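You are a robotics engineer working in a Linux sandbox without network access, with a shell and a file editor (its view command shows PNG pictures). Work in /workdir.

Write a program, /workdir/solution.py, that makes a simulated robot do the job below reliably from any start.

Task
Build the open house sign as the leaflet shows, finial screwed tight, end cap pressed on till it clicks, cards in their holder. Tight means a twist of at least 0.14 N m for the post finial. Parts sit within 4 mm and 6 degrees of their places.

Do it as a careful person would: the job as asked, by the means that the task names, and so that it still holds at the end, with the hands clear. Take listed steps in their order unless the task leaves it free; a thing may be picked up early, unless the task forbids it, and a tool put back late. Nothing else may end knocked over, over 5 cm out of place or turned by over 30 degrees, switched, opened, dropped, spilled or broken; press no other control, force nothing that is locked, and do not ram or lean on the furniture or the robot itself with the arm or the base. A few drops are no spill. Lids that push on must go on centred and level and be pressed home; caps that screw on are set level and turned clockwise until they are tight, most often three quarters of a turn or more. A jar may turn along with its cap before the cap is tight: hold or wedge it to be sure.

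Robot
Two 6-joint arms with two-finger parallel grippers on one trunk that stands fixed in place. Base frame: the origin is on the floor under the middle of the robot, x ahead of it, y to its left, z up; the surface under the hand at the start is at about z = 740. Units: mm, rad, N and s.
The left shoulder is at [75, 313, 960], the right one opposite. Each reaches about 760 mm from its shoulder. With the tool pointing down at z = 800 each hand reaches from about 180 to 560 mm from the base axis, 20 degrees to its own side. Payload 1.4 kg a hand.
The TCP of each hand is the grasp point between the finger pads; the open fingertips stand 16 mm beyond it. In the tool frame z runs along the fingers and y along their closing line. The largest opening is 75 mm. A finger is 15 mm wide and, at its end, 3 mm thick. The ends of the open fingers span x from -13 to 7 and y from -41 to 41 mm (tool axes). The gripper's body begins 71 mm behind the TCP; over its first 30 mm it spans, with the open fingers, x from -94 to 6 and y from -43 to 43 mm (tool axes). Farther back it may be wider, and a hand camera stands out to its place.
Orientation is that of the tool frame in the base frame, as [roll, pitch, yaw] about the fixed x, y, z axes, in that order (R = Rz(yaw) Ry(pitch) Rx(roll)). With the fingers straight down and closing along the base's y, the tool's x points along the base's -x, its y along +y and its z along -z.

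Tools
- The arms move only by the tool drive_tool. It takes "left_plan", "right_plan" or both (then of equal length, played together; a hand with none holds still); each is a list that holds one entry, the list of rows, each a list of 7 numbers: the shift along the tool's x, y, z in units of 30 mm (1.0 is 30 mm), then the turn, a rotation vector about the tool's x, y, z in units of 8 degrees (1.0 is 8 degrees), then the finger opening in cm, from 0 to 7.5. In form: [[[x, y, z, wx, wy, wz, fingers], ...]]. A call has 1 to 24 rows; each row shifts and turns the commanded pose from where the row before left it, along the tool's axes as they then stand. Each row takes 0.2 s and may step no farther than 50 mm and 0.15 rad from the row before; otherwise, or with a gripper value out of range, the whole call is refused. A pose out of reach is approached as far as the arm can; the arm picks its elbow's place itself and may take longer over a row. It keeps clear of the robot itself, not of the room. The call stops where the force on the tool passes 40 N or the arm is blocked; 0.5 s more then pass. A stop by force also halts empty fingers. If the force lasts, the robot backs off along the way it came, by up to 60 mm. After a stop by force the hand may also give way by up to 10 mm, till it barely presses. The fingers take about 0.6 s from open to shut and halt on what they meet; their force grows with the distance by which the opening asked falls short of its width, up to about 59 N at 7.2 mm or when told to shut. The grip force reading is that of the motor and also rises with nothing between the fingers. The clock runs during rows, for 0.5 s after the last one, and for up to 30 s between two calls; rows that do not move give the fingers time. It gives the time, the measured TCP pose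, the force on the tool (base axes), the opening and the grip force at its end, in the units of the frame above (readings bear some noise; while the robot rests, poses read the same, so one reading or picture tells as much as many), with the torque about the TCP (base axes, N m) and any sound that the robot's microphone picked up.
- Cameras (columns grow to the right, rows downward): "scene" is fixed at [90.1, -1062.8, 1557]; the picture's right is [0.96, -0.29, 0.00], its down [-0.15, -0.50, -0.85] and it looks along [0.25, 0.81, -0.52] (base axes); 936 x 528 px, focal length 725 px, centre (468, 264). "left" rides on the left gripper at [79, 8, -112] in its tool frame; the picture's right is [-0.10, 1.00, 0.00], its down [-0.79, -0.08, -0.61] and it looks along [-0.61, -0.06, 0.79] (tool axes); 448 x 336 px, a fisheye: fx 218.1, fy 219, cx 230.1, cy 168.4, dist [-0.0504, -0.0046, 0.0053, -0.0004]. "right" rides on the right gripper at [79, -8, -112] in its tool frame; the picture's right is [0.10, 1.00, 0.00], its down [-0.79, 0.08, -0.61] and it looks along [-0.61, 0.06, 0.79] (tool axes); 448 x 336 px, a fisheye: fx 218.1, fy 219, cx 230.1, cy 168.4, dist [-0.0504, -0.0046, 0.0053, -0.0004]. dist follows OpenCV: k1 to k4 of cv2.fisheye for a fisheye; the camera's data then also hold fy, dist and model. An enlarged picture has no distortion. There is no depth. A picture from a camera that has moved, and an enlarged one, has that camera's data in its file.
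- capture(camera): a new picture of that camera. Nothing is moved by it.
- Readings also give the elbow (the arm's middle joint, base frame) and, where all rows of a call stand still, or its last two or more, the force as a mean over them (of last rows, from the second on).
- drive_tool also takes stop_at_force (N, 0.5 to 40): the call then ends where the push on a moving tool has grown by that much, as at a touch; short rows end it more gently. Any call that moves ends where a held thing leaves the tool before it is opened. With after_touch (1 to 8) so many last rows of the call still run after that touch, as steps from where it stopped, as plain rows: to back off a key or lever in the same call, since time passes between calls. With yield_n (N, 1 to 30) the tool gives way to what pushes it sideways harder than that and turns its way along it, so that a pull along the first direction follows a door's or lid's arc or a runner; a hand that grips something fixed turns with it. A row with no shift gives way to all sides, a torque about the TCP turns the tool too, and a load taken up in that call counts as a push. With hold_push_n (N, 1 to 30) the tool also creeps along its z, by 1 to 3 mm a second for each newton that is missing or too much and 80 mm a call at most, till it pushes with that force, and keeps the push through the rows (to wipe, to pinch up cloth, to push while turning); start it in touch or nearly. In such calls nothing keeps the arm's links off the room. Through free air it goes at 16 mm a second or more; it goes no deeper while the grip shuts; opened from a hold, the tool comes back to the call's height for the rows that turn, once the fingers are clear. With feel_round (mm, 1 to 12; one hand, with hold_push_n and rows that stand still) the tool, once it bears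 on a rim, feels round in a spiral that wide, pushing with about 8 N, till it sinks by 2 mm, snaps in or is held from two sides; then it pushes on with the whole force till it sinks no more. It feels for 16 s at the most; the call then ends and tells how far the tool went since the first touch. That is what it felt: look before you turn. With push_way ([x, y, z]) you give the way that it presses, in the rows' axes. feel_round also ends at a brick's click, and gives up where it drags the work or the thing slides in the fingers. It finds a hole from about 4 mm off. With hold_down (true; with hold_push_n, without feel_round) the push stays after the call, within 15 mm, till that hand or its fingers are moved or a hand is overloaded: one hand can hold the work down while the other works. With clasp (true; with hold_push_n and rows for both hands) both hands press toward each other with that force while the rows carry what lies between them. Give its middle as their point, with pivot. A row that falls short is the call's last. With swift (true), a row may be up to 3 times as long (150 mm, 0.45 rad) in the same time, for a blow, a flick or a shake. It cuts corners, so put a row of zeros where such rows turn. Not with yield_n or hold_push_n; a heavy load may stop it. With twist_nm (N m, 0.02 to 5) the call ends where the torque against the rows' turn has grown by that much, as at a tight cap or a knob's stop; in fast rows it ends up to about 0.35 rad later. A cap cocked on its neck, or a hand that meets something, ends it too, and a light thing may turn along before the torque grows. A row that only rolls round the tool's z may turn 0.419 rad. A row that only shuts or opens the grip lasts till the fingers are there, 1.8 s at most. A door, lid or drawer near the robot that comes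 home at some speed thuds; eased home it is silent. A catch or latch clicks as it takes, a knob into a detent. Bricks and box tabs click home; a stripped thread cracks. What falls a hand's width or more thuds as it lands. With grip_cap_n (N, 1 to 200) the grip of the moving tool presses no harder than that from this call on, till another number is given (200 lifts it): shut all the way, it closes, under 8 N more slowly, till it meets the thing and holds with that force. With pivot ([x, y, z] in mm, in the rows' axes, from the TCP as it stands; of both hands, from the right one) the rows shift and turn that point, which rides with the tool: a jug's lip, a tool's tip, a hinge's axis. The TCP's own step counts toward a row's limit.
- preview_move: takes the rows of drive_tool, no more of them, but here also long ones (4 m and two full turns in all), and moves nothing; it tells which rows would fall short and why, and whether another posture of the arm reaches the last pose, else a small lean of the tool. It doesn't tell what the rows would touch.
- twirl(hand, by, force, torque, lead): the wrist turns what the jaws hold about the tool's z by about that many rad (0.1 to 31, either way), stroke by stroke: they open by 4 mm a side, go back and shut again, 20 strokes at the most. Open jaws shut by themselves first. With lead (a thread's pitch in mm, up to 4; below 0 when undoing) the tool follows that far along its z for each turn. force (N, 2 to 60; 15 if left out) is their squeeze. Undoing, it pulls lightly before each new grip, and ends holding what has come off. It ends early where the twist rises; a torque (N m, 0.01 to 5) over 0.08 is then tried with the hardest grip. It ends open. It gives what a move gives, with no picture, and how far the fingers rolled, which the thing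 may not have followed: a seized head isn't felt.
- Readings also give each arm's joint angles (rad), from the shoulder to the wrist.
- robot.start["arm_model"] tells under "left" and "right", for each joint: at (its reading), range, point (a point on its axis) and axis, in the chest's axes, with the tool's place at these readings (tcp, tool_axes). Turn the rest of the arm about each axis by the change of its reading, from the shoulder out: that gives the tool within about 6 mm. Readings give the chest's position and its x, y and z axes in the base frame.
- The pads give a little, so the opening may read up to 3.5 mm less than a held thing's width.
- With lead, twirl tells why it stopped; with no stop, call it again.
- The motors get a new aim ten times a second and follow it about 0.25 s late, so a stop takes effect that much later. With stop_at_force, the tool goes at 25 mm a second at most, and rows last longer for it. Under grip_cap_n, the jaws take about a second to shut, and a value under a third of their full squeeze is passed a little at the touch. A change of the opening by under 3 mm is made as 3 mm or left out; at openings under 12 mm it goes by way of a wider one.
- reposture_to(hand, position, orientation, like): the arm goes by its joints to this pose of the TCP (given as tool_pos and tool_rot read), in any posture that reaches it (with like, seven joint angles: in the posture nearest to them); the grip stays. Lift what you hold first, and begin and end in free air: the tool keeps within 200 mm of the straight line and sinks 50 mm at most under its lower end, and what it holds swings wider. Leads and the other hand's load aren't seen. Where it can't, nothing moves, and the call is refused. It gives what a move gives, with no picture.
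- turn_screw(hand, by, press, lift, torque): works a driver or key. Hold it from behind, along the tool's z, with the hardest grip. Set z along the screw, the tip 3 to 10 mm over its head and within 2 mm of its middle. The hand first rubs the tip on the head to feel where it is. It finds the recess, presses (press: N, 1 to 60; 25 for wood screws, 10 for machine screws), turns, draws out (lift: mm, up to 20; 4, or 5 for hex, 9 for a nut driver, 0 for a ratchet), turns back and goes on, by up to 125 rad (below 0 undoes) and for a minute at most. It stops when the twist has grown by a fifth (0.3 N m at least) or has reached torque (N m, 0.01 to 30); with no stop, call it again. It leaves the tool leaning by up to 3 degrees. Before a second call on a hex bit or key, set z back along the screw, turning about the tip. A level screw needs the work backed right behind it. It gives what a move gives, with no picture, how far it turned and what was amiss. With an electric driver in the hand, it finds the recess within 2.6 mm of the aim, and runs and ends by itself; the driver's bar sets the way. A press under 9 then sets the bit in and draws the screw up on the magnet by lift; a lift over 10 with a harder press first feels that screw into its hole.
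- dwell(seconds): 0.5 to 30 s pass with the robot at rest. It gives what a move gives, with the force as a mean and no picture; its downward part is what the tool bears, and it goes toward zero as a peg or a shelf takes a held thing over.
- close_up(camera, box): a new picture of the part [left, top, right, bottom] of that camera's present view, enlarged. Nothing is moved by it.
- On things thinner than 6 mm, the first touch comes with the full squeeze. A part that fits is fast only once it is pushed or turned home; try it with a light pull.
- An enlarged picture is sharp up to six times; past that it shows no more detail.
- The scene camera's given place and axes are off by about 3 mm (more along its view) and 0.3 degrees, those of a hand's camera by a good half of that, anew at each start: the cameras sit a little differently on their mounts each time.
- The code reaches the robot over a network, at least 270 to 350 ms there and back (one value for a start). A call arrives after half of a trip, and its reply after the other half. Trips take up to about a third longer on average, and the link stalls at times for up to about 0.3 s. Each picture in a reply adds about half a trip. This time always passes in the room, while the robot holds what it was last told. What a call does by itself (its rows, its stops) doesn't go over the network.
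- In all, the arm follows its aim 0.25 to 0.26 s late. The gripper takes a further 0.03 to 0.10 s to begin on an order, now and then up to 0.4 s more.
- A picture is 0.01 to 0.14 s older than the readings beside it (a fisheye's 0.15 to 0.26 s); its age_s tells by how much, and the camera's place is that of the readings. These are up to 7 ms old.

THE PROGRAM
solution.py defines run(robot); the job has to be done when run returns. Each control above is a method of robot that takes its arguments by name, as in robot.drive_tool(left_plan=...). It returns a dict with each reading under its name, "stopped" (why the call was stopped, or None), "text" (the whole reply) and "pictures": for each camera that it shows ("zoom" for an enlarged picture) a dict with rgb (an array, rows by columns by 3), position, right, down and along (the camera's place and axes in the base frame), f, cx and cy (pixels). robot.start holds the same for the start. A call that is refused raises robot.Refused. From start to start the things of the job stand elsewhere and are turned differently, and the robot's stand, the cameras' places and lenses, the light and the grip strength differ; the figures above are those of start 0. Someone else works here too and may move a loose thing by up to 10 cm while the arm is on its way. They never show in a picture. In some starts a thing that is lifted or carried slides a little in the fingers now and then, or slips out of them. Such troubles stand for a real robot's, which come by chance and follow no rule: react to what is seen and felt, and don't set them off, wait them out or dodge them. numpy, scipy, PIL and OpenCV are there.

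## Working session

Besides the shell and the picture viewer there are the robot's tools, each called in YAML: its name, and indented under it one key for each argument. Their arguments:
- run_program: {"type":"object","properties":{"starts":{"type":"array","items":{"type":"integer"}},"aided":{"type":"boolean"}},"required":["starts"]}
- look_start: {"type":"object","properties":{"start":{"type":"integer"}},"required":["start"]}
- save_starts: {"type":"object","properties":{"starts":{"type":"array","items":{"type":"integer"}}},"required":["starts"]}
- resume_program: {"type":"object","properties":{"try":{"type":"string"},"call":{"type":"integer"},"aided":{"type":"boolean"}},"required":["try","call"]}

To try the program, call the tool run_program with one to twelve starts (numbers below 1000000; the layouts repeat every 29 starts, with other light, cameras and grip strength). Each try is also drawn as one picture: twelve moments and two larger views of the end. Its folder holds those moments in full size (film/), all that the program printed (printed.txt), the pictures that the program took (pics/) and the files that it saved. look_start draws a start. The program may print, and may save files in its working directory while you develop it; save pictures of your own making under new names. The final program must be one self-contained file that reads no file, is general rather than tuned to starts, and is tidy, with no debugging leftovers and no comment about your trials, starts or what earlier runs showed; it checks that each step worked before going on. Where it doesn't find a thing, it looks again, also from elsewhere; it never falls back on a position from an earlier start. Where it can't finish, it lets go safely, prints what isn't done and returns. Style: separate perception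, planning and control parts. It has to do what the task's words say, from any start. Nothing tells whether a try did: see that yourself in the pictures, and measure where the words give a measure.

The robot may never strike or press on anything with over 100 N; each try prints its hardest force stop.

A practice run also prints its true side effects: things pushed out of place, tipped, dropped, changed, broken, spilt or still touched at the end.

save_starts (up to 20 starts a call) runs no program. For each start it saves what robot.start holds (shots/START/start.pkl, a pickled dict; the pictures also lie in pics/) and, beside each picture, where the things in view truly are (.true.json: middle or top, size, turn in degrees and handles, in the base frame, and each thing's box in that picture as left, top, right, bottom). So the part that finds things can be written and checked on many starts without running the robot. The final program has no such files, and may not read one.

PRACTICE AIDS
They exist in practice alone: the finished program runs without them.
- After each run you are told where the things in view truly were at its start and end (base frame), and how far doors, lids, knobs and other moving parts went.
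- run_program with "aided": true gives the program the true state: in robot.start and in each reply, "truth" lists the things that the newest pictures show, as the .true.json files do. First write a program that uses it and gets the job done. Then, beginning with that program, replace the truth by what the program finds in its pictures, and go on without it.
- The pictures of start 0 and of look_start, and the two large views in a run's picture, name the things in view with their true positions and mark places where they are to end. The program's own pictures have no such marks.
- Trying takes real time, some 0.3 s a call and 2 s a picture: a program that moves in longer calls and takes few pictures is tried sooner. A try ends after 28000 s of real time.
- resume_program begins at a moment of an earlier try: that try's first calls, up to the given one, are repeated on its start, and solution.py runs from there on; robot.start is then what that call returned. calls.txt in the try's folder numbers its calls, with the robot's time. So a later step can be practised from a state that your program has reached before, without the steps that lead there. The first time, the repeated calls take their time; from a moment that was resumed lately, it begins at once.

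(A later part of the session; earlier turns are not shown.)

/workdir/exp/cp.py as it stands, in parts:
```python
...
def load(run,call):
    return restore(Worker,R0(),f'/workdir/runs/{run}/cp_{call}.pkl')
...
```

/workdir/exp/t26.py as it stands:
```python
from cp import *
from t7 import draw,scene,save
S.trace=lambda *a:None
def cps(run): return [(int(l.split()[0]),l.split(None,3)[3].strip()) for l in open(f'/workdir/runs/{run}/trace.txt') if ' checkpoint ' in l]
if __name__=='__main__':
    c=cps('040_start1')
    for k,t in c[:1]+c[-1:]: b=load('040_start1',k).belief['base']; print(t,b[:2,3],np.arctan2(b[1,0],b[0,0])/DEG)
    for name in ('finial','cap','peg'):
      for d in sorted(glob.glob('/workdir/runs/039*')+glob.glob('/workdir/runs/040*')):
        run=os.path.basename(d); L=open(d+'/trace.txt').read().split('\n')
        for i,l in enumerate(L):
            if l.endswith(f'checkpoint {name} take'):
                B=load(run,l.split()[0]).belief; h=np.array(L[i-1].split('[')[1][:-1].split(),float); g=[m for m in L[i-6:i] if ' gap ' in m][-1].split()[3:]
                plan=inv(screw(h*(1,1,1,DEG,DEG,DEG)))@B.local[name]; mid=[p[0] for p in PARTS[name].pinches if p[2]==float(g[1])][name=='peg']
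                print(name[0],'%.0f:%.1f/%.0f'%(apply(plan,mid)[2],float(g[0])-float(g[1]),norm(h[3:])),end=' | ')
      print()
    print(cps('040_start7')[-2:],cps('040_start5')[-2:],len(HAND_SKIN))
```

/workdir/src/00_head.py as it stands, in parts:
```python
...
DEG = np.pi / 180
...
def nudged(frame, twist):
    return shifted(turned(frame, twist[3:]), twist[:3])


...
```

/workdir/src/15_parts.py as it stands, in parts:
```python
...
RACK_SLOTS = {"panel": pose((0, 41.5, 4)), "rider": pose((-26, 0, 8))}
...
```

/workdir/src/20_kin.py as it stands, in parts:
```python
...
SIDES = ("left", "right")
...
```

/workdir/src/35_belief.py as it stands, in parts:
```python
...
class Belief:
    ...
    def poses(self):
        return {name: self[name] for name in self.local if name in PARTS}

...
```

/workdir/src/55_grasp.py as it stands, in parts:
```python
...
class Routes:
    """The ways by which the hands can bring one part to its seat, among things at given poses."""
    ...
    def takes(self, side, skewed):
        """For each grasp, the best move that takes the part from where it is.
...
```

```bash
cd /workdir && cat > exp/t52.py <<'E'
from t26 import *
import time
for run in ('mock22','mock21'):
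  c=[c for c,t in cps(run) if t=='cap installed'][0]
  w=load(run,c); B=w.belief; P=B.poses(); t=time.time()
  for d in ((0,0),(-40,0),(-28,28),(0,40),(0,-40),(-28,-28),(-60,60),(-90,0)):
    row=[]
    for yaw in (-45,-24,-12,0,12,24):
        R=nudged(P['rack'],np.r_[d,0,0,0,yaw*DEG]); r=Routes('rider',B.arms,{**P,'rack':R,'rider':R@RACK_SLOTS['rider']})
        cs=[np.array([m.cost for m in r.takes(s,True)]) for s in SIDES]
        row.append(' '.join('%4.1f/%-2d'%(c.min(),np.isfinite(c).sum()) if np.isfinite(c).any() else '   -   ' for c in cs))
    print(run,'%9s'%str(d),' | '.join(row))
  print(time.time()-t)
E
cd exp && python3 t52.py
```

```text
mock22    (0, 0)    -       -    |    -       -    |    -       -    |    -       -    |    -       -    |    -       -   
mock22  (-40, 0)    -       -    |    -       -    |    -       -    |    -       -    |    -       -    |    -       -   
mock22 (-28, 28)  9.7/2     -    |    -       -    |    -       -    |    -       -    |    -       -    |    -       -   
mock22   (0, 40)    -       -    |    -       -    |    -       -    |    -       -    |    -       -    |    -       -   
mock22  (0, -40)    -       -    |    -       -    |    -       -    |    -     8.1/1  |    -     7.3/4  |    -       -   
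mock22 (-28, -28)    -       -    |    -       -    |    -       -    |    -    11.6/1  |    -     7.0/1  |    -     6.8/5 
mock22 (-60, 60)  1.7/10  3.2/6  |  5.5/2   8.4/2  |    -       -    |    -       -    |    -       -    |    -       -   
mock22  (-90, 0)    -    12.3/1  |    -       -    |    -       -    |    -       -    |    -       -    |    -       -   
5.138970136642456
mock21    (0, 0)  2.2/10    -    |  2.4/8     -    |  3.4/6  11.4/2  |  8.2/3     -    |    -       -    |    -       -   
mock21  (-40, 0)  1.5/15    -    |  2.2/11    -    |  2.7/9  10.9/1  |  4.8/10  4.9/7  |    -    11.5/2  |    -       -   
mock21 (-28, 28)  1.5/15    -    |  1.6/15    -    |  2.1/12    -    |  2.8/12  6.5/4  |  7.4/3     -    |    -       -   
mock21   (0, 40)  2.0/12    -    |  2.0/11    -    |  2.2/10    -    |  3.5/7     -    |  9.6/1     -    |    -       -   
mock21  (0, -40)  2.9/7     -    |  4.2/4     -    |    -       -    |    -       -    |    -       -    |    -       -   
mock21 (-28, -28)  2.0/12    -    |  2.6/8   7.7/1  |  7.4/9   9.2/2  |    -    11.7/1  |    -       -    |    -       -   
mock21 (-60, 60)  1.1/20    -    |  1.2/20    -    |  1.5/20  8.3/3  |  2.0/14    -    |  2.6/18  7.2/6  |  4.2/19  3.7/6 
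mock21  (-90, 0)  1.1/20 10.6/2  |  2.5/7     -    |  2.4/7   8.3/2  |  3.3/14  3.6/14 |  5.0/7   2.7/10 |    -     7.2/5 
5.042775869369507
```

```bash
cd /workdir && wc -l src/*.py dev.py && cat go.sh mk.sh mocks.sh && cat src/55_grasp.py
```

```text
   133 src/00_head.py
   206 src/10_shape.py
   156 src/15_parts.py
   161 src/20_kin.py
   217 src/30_view.py
   231 src/35_belief.py
    80 src/37_find.py
   188 src/38_eyes.py
    78 src/50_space.py
   109 src/52_path.py
   491 src/55_grasp.py
   256 src/60_hands.py
   768 src/70_job.py
    67 dev.py
  3141 total
#!/bin/bash
# go.sh [checkpoint] [todo...]
cd /workdir; cp=${1:-}; shift
{ [ -n "$cp" ] && [ "$cp" != - ] && echo "CP='/workdir/runs/$cp.pkl'" || echo "CP=None"; [ -n "$1" ] && echo "TODO='$*'.split()" || echo "TODO=STEPS"; } > exp/cfg.py
./mk.sh exp/cfg.py exp/r1.py
#!/bin/bash
cat /workdir/src/*.py /workdir/dev.py "$@" > /workdir/solution.py && python3 -m py_compile /workdir/solution.py
#!/bin/bash
# mocks.sh layouts...   (uses a private copy of the build)
cd /workdir; mkdir -p /tmp/mk; { cat src/*.py dev.py; echo "CP=None;TODO=STEPS;ATTEMPTS=${AT:-2}"; cat exp/r1.py; } > /tmp/mk/solution.py
printf '%s\n' "$@" | OMP_NUM_THREADS=1 OPENBLAS_NUM_THREADS=1 SOL=/tmp/mk xargs -P2 -I{} sh -c "python3 exp/mock.py {} $PARTS > /tmp/mk/{}.log 2>&1"
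# ======================================================================================
# Planning: grasps, and the way of a part from where it lies to its seat
# ======================================================================================

APPROACH = 40.0   # the hand comes up to a grasp, and leaves it, along its fingers from this far
LIFT = 25.0       # a part is lifted off, and set down from, this high
STANDOFF = 15.0   # a part is lined up this far before its first touch
RUN_UP = 8.0      # and a shoving fingertip this far
OPEN_TO_TAKE, OPEN_TO_LEAVE = 14.0, 9.0


@dataclass
class Grasps:
    """Tool poses in a part's frame, each with the part's width between the fingers and a cost."""

    tools: np.ndarray
    widths: np.ndarray
    costs: np.ndarray

    def __getitem__(self, which):
        which = np.atleast_1d(which)
        return Grasps(self.tools[which], self.widths[which], self.costs[which])

    def __len__(self):
        return len(self.tools)

    def repeated(self, turns):
        return Grasps((turns[:, None] @ self.tools).reshape(-1, 4, 4), np.tile(self.widths, len(turns)),
                      np.tile(self.costs, len(turns)))

    def choice(self, more_costs, count):
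        """Indices of up to so many cheap and unlike grasps."""
        costs, chosen = self.costs + more_costs, []
        while len(chosen) < count and np.isfinite(costs).any():
            chosen.append(costs.argmin())
            unlike = (self.tools - self.tools[chosen[-1]]) / (0.4, 0.4, 0.4, 25)
            costs = costs + 2 * np.exp(-(unlike ** 2).sum((1, 2)))
            costs[chosen[-1]] = np.inf
        return np.array(chosen, int)


@dataclass
class Move:
    """What is to be done next with a part: 'take', 'shove', 'place', 'hand over' or 'set down'."""

    kind: str
    cost: float
    part: np.ndarray = None  # the part's pose
    side: str = None         # the hand that takes it
    grasp: Grasps = None
    gap: float = None
    tool: np.ndarray = None  # of a shove: the tool's pose at the first touch, and its step from there
    step: np.ndarray = None


@functools.cache
def grasps_of(name):
    part, rows = PARTS[name], []
    space = Space([(part.shape, pose())])
    for middle, line, width, cost in part.pinches:
        across = np.cross(line, Y if line[0] else X)
        for side, depth in itertools.product((1, -1), (0, 5, 9)):
            along = rot(np.arange(0, 360, 10)[:, None] * DEG * line) @ across
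            axes = np.stack(np.broadcast_arrays(np.cross(side * line, along), side * line, along), -1)
            tools = pose(middle - depth * along, axes)
            rows += [(tool, width, cost + (depth / 8) ** 2 + 3 * np.exp(-clear))
                     for tool, clear in zip(tools, space.of_hand(tools, width + OPEN_TO_TAKE)) if clear > 0]
    return Grasps(*map(np.array, zip(*rows)))


def reach_cost(room):
    return np.where(room > 0, 6 * np.exp(-np.abs(room) / 0.1), np.inf)


def sweep_costs(arm, space, widths, stations, slack=0.0):
    """The costs of passing stations, each (array of tool poses, opening beyond the width); inf if barred."""
    shape = stations[0][0].shape[:-2]
    widths = np.broadcast_to(widths, shape).ravel()
    alive, room, clear, last = np.arange(len(widths)), np.inf, AMPLE, None
    for tools, extra in stations:
        tools = tools.reshape(-1, 4, 4)[alive]
        q, room_here = arm.solve(tools)
        room = np.minimum(room, room_here) * (1 if last is None else np.abs(q - last).max(1) < 1.2)
        clear = np.where(room > 0, clear, -1.0)
        for width in np.unique(widths[alive]):
            which = (clear > 0) & (widths[alive] == width)
            clear[which] = np.minimum(clear[which], space.of_hand(tools[which], min(width + extra, WIDEST)) + slack)
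        clear[clear > 0] = np.minimum(clear[clear > 0], space.of_limbs(arm.frames(q[clear > 0])) + slack)
        alive, room, last, clear = (values[clear > 0] for values in (alive, room, q, clear))
    costs = np.full(len(widths), np.inf)
    swaying = np.min([space.of_hand(tools.reshape(-1, 4, 4)[alive], 20, 0.17) for tools, _ in stations[::3]], 0)
    costs[alive] = reach_cost(room) + 4 * np.exp(-clear / 2) + 0.25 * np.maximum(-swaying, 0)
    if arm.shunned:
        q = arm.solve(stations[0][0].reshape(-1, 4, 4)[alive])[0]
        costs[alive] += 3 * np.exp(-(norm(q[:, None] - arm.shunned) / 0.45) ** 2).sum(1) ** 2
    return costs.reshape(shape)


def strain_costs(arm, tools, way):
    """Grows with the levers at which a push along a way acts on the soft wrist joints."""
    frames = arm.frames(arm.solve(tools)[0])
    levers = [dot(np.cross((tools - frames[j])[..., :3, 3], way), frames[j][..., :3, arm.AXES[j]]) for j in (3, 4, 5)]
    return norm(np.stack(levers, -1)) / 20


def wedge_costs(arm, tools, point, way):
    """Grows with the sideways force that the arm's bending makes of a drag at a point; it may jam a sliding part."""
    force = np.linalg.inv(arm.compliance(arm.solve(tools)[0], point) + 0.15 * np.eye(3)) @ way
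    return 6 * (norm(np.cross(force, way)) / (force @ way)) ** 2


def plan_hold(name, arms, scenes, more_costs, slack=0.0):
    """The grasp of a part on the sign that suits all scenes (poses of things); more_costs rates grasps for an arm."""
    grasps, moves = grasps_of(name).repeated(PARTS[name].turns[:None if PARTS[name].round else 1]), [Move("take", np.inf)]
    for side, arm in arms.items():
        costs = more_costs(arm, grasps)
        for poses in scenes:
            stations = [(poses[name] @ grasps.tools @ pose(-step * Z), OPEN_TO_TAKE) for step in (0, APPROACH / 2, APPROACH)]
            costs = costs + sweep_costs(arm, Space(surroundings(poses, name)), grasps.widths, stations, slack)
        k = costs.argmin()
        moves.append(Move("take", costs[k], scenes[0][name], side, grasps[k], grasps.widths[k] + OPEN_TO_TAKE))
    return cheapest(moves)


def plan_brace(arms, poses, point, way):
    """The grasp of the post that best takes up a push."""
    def strain(arm, grasps):
        tools = poses["post"] @ grasps.tools
        return strain_costs(arm, tools, way) + norm(np.cross(tools[:, :3, 3] - point, way)) / 12

    return plan_hold("post", arms, [poses], strain)


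def plan_regrasp(name, arms, poses):
    """The grasp by which a part that is near its seat is best brought home."""
    def strain(arm, grasps):
        return grasps.costs + (name == "cap") * strain_costs(arm, poses[name] @ grasps.tools, way)

    host = poses[PARTS[name].host]
    way = host[:3, :3] @ PARTS[name].way
    home = shifted(poses[name], way * (way @ (host @ PARTS[name].seat - poses[name])[:3, 3]))
    return plan_hold(name, arms, [poses, {**poses, name: home}], strain, slack=1.5)


def plan_stroke(name, arms, poses):
    """The grasp from which a hand can turn an upright round part farthest clockwise, and that angle."""
    grasps, step, best = grasps_of(name), 10 * DEG, (Move("take", np.inf), 0.0)
    grasps = grasps[grasps.costs < 1.5]
    parts = poses[name] @ pose(axes=axis_turns(2, -step * np.arange(36)))
    tools = parts[:, None] @ grasps.tools
    for side, arm in arms.items():
        stations = [(tools @ pose(-back * Z), OPEN_TO_TAKE) for back in (0, APPROACH)]
        costs, q = sweep_costs(arm, Space(surroundings(poses, name)), grasps.widths, stations), arm.solve(tools)[0]
        costs[np.abs(q - np.roll(q, 1, 0)).max(-1) > 0.4] = np.inf
        for count in range(1, 16):
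            costs = np.maximum(costs, np.roll(costs, -1, 0))
            total = costs + 2 * grasps.costs + 40 / count
            at, k = np.unravel_index(total.argmin(), total.shape)
            if total[at, k] < best[0].cost:
                best = Move("take", total[at, k], parts[at], side, grasps[k], grasps.widths[k] + OPEN_TO_TAKE), count * step
    return best


class Routes:
    """The ways by which the hands can bring one part to its seat, among things at given poses."""

    CHANGE_COST = 6.0
    TRIED = 40

    def __init__(self, name, arms, poses, crowd=(), slack=0.0):
        """The part is not set down among the crowd; slack is taken off the usual margins."""
        self.name, self.part, self.arms, self.poses, self.slack = name, PARTS[name], arms, poses, slack
        self.space = Space(surroundings(poses, name))
        self.neighbours = Space([thing for thing in (*surroundings(poses, name), *crowd) if thing is not TABLE])
        self.onward = functools.cache(self.onward)
        self.depots = functools.cache(self.depots)

    def inland(self, spots):
        """How far spots are from the table's open edges."""
        x, y, _ = apply(inv(self.poses["bench"]), spots).T
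        return np.minimum(TABLE_FRONT + y, TABLE_END - np.abs(x))

    def taking(self, side, grasps, parts, slack=0.0):
        """The costs (poses by grasps) of taking the part from, or setting it down at, given poses."""
        tools = parts[..., None, :, :] @ grasps.tools
        stations = [(tools, OPEN_TO_TAKE), (tools @ pose(-APPROACH * Z), OPEN_TO_TAKE), (shifted(tools, LIFT * Z), 0)]
        return sweep_costs(self.arms[side], self.space, grasps.widths, stations, self.slack + slack)

    def takes(self, side, skewed):
        """For each grasp, the best move that takes the part from where it is.

        In a skewed grasp the fingers come askew, and the part turns into line as they shut. Only at a
        thin wall may they lean far.
        """
        grasps, at = grasps_of(self.name), self.poses[self.name]
        middle = apply(at, self.part.shape.middle)
        outward = np.cross(unit((middle - self.arms[side].origin) * (1, 1, 0)), Z)
        in_rack = apply(at, self.part.shape.vertices)[:, 2].min() > TABLE_TOP + 2.5
        skews = [(0, 0)]
        if skewed and (in_rack or self.part.round):
            skews += [(0, 4)] if in_rack else [(0, 8), (0, 16)]
        elif skewed:
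            skews = [*itertools.product((0, -15, 15, -30, 30, -42, 42), (0, 8))]
            skews += [(0, lean) for lean in range(20, 46, 3)] * (self.name == "holder")
        moves, whole = [Move("take", np.inf)] * len(grasps), Space(surroundings(self.poses))
        for yaw, lean in skews:
            parts = turned(turned(at, yaw * DEG * Z, middle), lean * DEG * outward, middle) @ self.part.turns
            tools = parts[:, None] @ grasps.tools
            pivot = (0, 0, lean / 4 if lean < 20 else 12, 1)
            tools[..., :3, 3] += (((at @ self.part.turns)[:, None] @ grasps.tools - tools) @ pivot)[..., :3]
            extra = OPEN_TO_TAKE + abs(yaw) + (lean if lean < 20 else 6)
            stations = [(tools, extra), (tools @ pose(-APPROACH * Z), extra), (shifted(tools, LIFT * Z), extra)]
            space = whole if yaw or lean >= 20 else self.space
            costs = sweep_costs(self.arms[side], space, grasps.widths, stations, self.slack) + abs(yaw) / 6 + lean / 3
            costs[:, np.where(grasps.widths > 6, lean >= 20, yaw != 0 or lean == 8)] = np.inf
            for k, turn in enumerate(costs.argmin(0)):
                if costs[turn, k] < moves[k].cost:
                    moves[k] = Move("take", costs[turn, k], tools[turn, k] @ inv(grasps.tools[k]), side, grasps[k],
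                                    min(grasps.widths[k] + extra, WIDEST))
        return moves

    def places(self, side, grasps, slack=0.0):
        host = self.poses[self.part.host]
        back = -host[:3, :3] @ self.part.way
        seats = host @ self.part.seat @ self.part.turns
        tools = shifted(seats, self.part.spare * back)[:, None] @ grasps.tools
        way_in = np.linspace(self.part.travel + STANDOFF - self.part.spare, 0, 2 + int(self.part.travel / 40))
        stations = [(shifted(tools, step * back), 0) for step in way_in]
        stations += [(tools @ pose(-step * Z), OPEN_TO_LEAVE) for step in (0, APPROACH / 3, APPROACH)]
        costs = sweep_costs(self.arms[side], self.space, grasps.widths, stations, self.slack + slack)
        if back[2] > 0.9:  # the hand's own camera should look down into the mouth
            sights = (tools @ (*CAMERA_SPOT, 1))[..., :3] - apply(seats[0], self.part.noses[0])
            costs += 8 * np.maximum(0.35 - unit(sights)[..., 2], 0)
        if self.name == "cap":
            costs += strain_costs(self.arms[side], tools, back)
        if self.name == "panel":
            costs += wedge_costs(self.arms[side], tools, apply(seats[0], self.part.noses[0]), back)
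        return [Move("place", costs[turn, k], seats[turn]) for k, turn in enumerate(costs.argmin(0))]

    def hand_overs(self, side, grasps, changes):
        other = OTHER[side]
        takers = self.onward(other, changes)
        takers = takers[takers.choice(0, self.TRIED)]
        random = np.random.default_rng(0)
        parts = pose(random.uniform((330, -90, 900), (440, 90, 1080), (900, 3)),
                     Rotation.random(900, random).as_matrix()) @ pose(-self.part.shape.middle)
        parts = parts[self.space.clearance(parts, part_skin(self.name)) >= AMPLE]
        risks = 8 * np.exp(-self.inland(apply(parts, [self.part.shape.middle])[:, 0]) / 45)

        def meeting_costs(hand, held):
            tools = parts[:, None] @ held.tools
            stations = [(tools @ pose(-step * Z), 2 * OPEN_TO_TAKE) for step in (0, APPROACH)]
            return sweep_costs(self.arms[hand], self.space, held.widths, stations, -15)

        giving, taking, moves = meeting_costs(side, grasps), meeting_costs(other, takers) + takers.costs, []
        for k, tool in enumerate(grasps.tools):
            giver = Space(hand_bodies(tool, grasps.widths[k]) + hand_bodies(tool, grasps.widths[k] + OPEN_TO_TAKE)[:2])
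            clear = np.full(len(takers), AMPLE)
            for width, extra in itertools.product(np.unique(takers.widths), (0, OPEN_TO_TAKE)):
                which = takers.widths == width
                clear[which] = np.minimum(clear[which], giver.of_hand(takers.tools[which], min(width + extra, WIDEST)))
            costs = (giving[:, k] + risks)[:, None] + taking + np.where(clear > 2, 6 * np.exp(-np.abs(clear) / 5), np.inf)
            moves.append(self.first_free_meeting(side, grasps[k], takers, parts, costs))
        return moves

    def first_free_meeting(self, side, grasp, takers, parts, costs):
        """The cheapest of the meetings (poses by takers) at which the two arms keep clear of each other."""
        giver, taker = self.arms[side], self.arms[OTHER[side]]
        for at, k in zip(*np.unravel_index(np.argsort(costs, axis=None)[:6], costs.shape)):
            if np.isfinite(costs[at, k]):
                bodies = giver.bodies(giver.solve(parts[at] @ grasp.tools[0])[0], grasp.widths[0])
                q = taker.solve(parts[at] @ takers.tools[k:k + 1])[0]
                if min(Space(bodies).of_limbs(taker.frames(q))[0],
                       Space(bodies[:len(LIMBS)]).of_arm(taker, q, WIDEST)[0]) > 10:
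                    return Move("hand over", costs[at, k] + self.CHANGE_COST, parts[at], OTHER[side], takers[k],
                                min(takers.widths[k] + OPEN_TO_TAKE, WIDEST))
        return Move("hand over", np.inf)

    def free_poses(self, lying):
        """Slides and turns of a pose to the roomiest spots of the table, and the room there."""
        spots = np.array([(x, y, 0) for x in range(260, 570, 25) for y in range(-300, 301, 25)])
        spots = spots[self.inland(spots) > 85]
        parts = pose(spots[:, None], rot(np.arange(0, 360, 20)[:, None] * DEG * Z)) @ lying
        clear = self.neighbours.clearance(parts.reshape(-1, 4, 4), part_skin(self.name), 20.0).reshape(parts.shape[:2])
        merit, chosen = np.median(clear, 1) - 0.06 * norm(spots - (340, 0, 0)), []
        for _ in range(6):
            chosen.append(merit.argmax())
            merit[norm(spots - spots[chosen[-1]]) < 70] = -np.inf
        return parts[chosen][clear[chosen] > 0], clear[chosen][clear[chosen] > 0]

    def forms(self, grasps, rest):
        """Those equal forms of grasps that keep the hand off the table at a resting part, and the grasp of each."""
        forms = grasps.repeated(self.part.turns[:1 if abs(rest[2, 2]) > 0.99 else None])
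        free = np.flatnonzero(Space([TABLE]).of_hand(resting(self.name, rest) @ forms.tools, 40) > -self.slack - 2)
        return forms[free], free % len(grasps)

    def depots(self, way, changes):
        """Free poses on the table in one of the part's rests, each with the cost of getting from there to the seat."""
        rest = self.part.rests[way]
        parts, clear = self.free_poses(resting(self.name, rest))
        costs = np.full(len(parts), np.inf)
        for side in SIDES:
            takers = self.forms(self.onward(side, changes), rest)[0]
            takers = takers[Space([TABLE]).of_hand(resting(self.name, rest) @ takers.tools, 40) > 0.5]
            takers = takers[takers.choice(0, self.TRIED)]
            costs = np.minimum(costs, (self.taking(side, takers, parts) + takers.costs).min(1, initial=np.inf))
        costs += self.part.steady[way] + 2 - 2 * clear / AMPLE
        return parts[np.isfinite(costs)], costs[np.isfinite(costs)]

    def set_downs_at(self, side, grasps, rest, parts, onward, slack):
        (forms, owners), moves = self.forms(grasps, rest), [Move("set down", np.inf)] * len(grasps)
        costs = self.taking(side, forms, parts, slack).T + onward + self.CHANGE_COST
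        for tool, k, row in zip(forms.tools, owners, costs):
            if row.min(initial=np.inf) < moves[k].cost:
                moves[k] = Move("set down", row.min(), parts[row.argmin()] @ tool @ inv(grasps.tools[k]))
        return moves

    def set_downs(self, side, grasps, changes, slack=0.0):
        options = [self.set_downs_at(side, grasps, self.part.rests[way], *self.depots(way, changes), slack)
                   for way in range(len(self.part.steady))]
        return [cheapest(moves) for moves in zip(*options)]

    def any_set_down(self, side, grasp):
        """A move that lays the part anywhere on the table, if need be with the fingers straight down."""
        for rest in (*self.part.rests[not self.part.steady:], INVERTED @ grasp.tools[0, :3, :3].T):
            move = self.set_downs_at(side, grasp, rest, self.free_poses(resting(self.name, rest))[0], 0, 2.0)[0]
            if np.isfinite(move.cost):
                break
        return move

    def from_hand(self, side, grasps, changes, slack=0.0):
        """For each grasp, the best next move, with at most so many changes of grasp to come."""
        options = [self.places(side, grasps, slack)]
        if changes and len(grasps) and not self.part.round:
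            options.append(self.hand_overs(side, grasps, changes - 1))
        if changes and len(grasps) and self.part.steady:
            options.append(self.set_downs(side, grasps, changes - 1, slack))
        return [cheapest(moves) for moves in zip(*options)]

    def onward(self, side, changes):
        """The grasps from which a hand gets the part to its seat, with their whole costs."""
        grasps = grasps_of(self.name)
        if changes:
            grasps = grasps[grasps.choice(0, 2 * self.TRIED)]
        costs = grasps.costs + [move.cost for move in self.from_hand(side, grasps, changes)]
        return Grasps(grasps.tools, grasps.widths, costs)[np.isfinite(costs)]

    def best_take(self, sequel, skewed, count=None):
        """The best move that takes the part up; sequel gives the moves that would follow grasps."""
        grasps, moves = grasps_of(self.name), [Move("take", np.inf)]
        for side in SIDES:
            takes = self.takes(side, skewed)
            costs = np.array([move.cost for move in takes])
            chosen = grasps.choice(costs, count) if count else np.flatnonzero(np.isfinite(costs))
            if len(chosen):
                moves += [replace(takes[k], cost=costs[k] + grasps.costs[k] + then.cost)
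                          for k, then in zip(chosen, sequel(side, grasps[chosen]))]
        return cheapest(moves)

    def pushed(self, spot, step):
        """Where the part comes to lie when a fingertip shoves one spot of it by a step."""
        at, gyration = self.poses[self.name], 0.62 * self.part.shape.radius
        for k in range(10):
            middle = apply(at, self.part.shape.middle)
            lever = np.cross(Z, spot + k * step / 10 - middle) / gyration
            slide = np.linalg.solve(np.eye(3) + np.outer(lever, lever), step / 10)
            at = shifted(turned(at, lever @ slide / gyration * Z, middle), slide)
        return at

    def shoves(self):
        """Moves by which shut fingers may shove the lying part along, low down on its sides."""
        at, whole = self.poses[self.name], Space(surroundings(self.poses))
        points = apply(at, self.part.shape.vertices)
        ahead = unit(min(at[:3, :3].T, key=lambda axis: abs(axis[2])) * (1, 1, 0))
        for quarter, share, length in itertools.product(range(4), (0.12, 0.5, 0.88), (20, 40)):
            way = rot(quarter * np.pi / 2 * Z) @ ahead
            axes = np.c_[way, np.cross(way, Z), -Z]
            low, high = (points @ axes).min(0), (points @ axes).max(0)
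            spot = axes @ (low[0], low[1] + share * (high[1] - low[1]), high[2] - min(6, (high[2] - low[2]) / 2))
            leans = np.array([axes @ rot(yaw * DEG * Z) @ rot(lean * DEG * Y) @ rot(roll * DEG * Z) for yaw in range(-150, 181, 30)
                              for lean in (0, 20, 35, 50) for roll in (0, 90, -90)])
            tips = corners((-5, -3, FINGERTIP), (6, 3, FINGERTIP)) @ np.swapaxes(leans, 1, 2) @ axes
            tools = pose(spot - np.c_[tips[..., 0].max(1), tips[..., 1].mean(1), tips[..., 2].max(1)] @ axes.T, leans)
            starts = shifted(tools, -RUN_UP * way)
            for side, arm in self.arms.items():
                costs = (sweep_costs(arm, whole, 0, [(starts, 0), (shifted(starts, APPROACH * Z), 0)])
                         + sweep_costs(arm, self.space, 0, [(starts, 0), (shifted(tools, length * way), 0)]))
                if np.isfinite(costs).any():
                    yield Move("shove", costs.min(), self.pushed(spot, length * way), side, tool=tools[costs.argmin()], step=length * way)

    def best_shove(self):
        """The shove after which the part is best taken."""
        moves = [Move("shove", np.inf)]
        for move in self.shoves():
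            if self.neighbours.clearance(move.part[None], part_skin(self.name))[0] > 2:
                then = Routes(self.name, self.arms, {**self.poses, self.name: move.part})
                moves.append(replace(move, cost=move.cost / 3 + cheapest(then.takes(move.side, True)).cost))
        return cheapest(moves)

    def first_move(self):
        best = Move("take", np.inf)
        for changes, skewed, enough in ((0, False, 7), (0, True, 10), (1, False, 15), (1, True, 22), (2, True, 0)):
            take = self.best_take(functools.partial(self.from_hand, changes=changes), skewed, changes and self.TRIED)
            best = cheapest([best, take])
            if best.cost < enough:
                break
        return best

    def next_move(self, side, grasp):
        best = Move("place", np.inf)
        for changes in range(3):
            best = cheapest([best, *self.from_hand(side, grasp, changes, slack=2.0)])
            if best.cost < 8 + 14 * changes:
                break
        return best


def cheapest(moves):
    return min(moves, key=lambda move: move.cost)


# ======================================================================================
# Planning: looking ahead to later steps
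# ======================================================================================

STEPS = ("post", "arm", "peg", "panel", "cap", "rider", "finial", "holder", "cards")


class Staging(Routes):
    """The ways to bring a part to a spot from which later routes lead on."""

    def __init__(self, later, poses):
        super().__init__(later.name, later.arms, poses, slack=later.slack)
        self.depots = later.depots

    def from_hand(self, side, grasps, changes, slack=0.0):
        return self.set_downs(side, grasps, changes // 2, slack)

    def first_move(self):
        return self.best_take(functools.partial(self.from_hand, changes=0), True, self.TRIED)


def foreseen(poses, base, name):
    """Where things will be when a part's turn comes, with the base at a given pose."""
    poses = {**poses, "base": base}
    for earlier in STEPS[:STEPS.index(name)]:
        poses[earlier] = poses[PARTS[earlier].host] @ PARTS[earlier].seat
    return poses


def in_way_of_base(poses, goal):
    """The things that the base would meet on its way to a goal, once post and arm are on it."""
    track = np.array([between(poses["base"], goal, share) for share in (0, 0.5, 1)])
    gaps = {name: Space([(PARTS[name].shape, at)]).clearance(track, part_skin("base")) for name, at in poses.items()}
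    return {name for name, gap in gaps.items() if gap.min() < min(10, gap[0] - 1)} - {"base", "post", "arm"}


def seat_costs(arms, poses, base):
    """The costs of reaching those seats that are hard to reach, with the base at a given pose."""
    fixtures = {name: at for name, at in poses.items() if not PARTS[name].host}
    routes = (Routes(name, arms, foreseen(fixtures, base, name)) for name in ("peg", "panel", "rider", "holder", "cards"))
    return np.array([min(each.onward(side, 0).costs.min(initial=40) for side in SIDES) for each in routes])


def is_handy(arms, poses):
    return seat_costs(arms, poses, poses["base"]).max() < 9.5


def plan_base(arms, poses):
    """A pose of the base, close to where it is, at which the hands reach all the later seats."""
    def option(pull, yaw):
        for aside in (0, -12, 12):
            goal = nudged(poses["base"], np.r_[-pull, aside, 0, 0, 0, yaw * DEG])
            met = in_way_of_base(poses, goal)
            if all(PARTS[name].host and name not in RACK_SLOTS for name in met):
                return goal, seat_costs(arms, poses, goal).sum() + 5 * len(met) + pull / 20 + abs(yaw) / 6
        return None, 200

    if is_handy(arms, poses):
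        return poses["base"]
    goals, costs = zip(*(option(pull, yaw) for pull in (0, 21, 42) for yaw in range(-18, 22, 3)))
    costs = ndimage.convolve1d(np.reshape(costs, (3, -1)), (0.2, 0.6, 0.2), mode="nearest")
    return goals[costs.argmin()] if costs.min() < min(seat_costs(arms, poses, poses["base"]).sum(), 120) else poses["base"]


def plan_slide(arms, poses, goal):
    """The grasp, low on the post, by which the base is best slid to a goal."""
    scenes = [foreseen(poses, base, "peg") for base in (poses["base"], goal)]
    return plan_hold("post", arms, scenes, lambda arm, grasps: grasps.tools[:, 2, 3] / 10)
```

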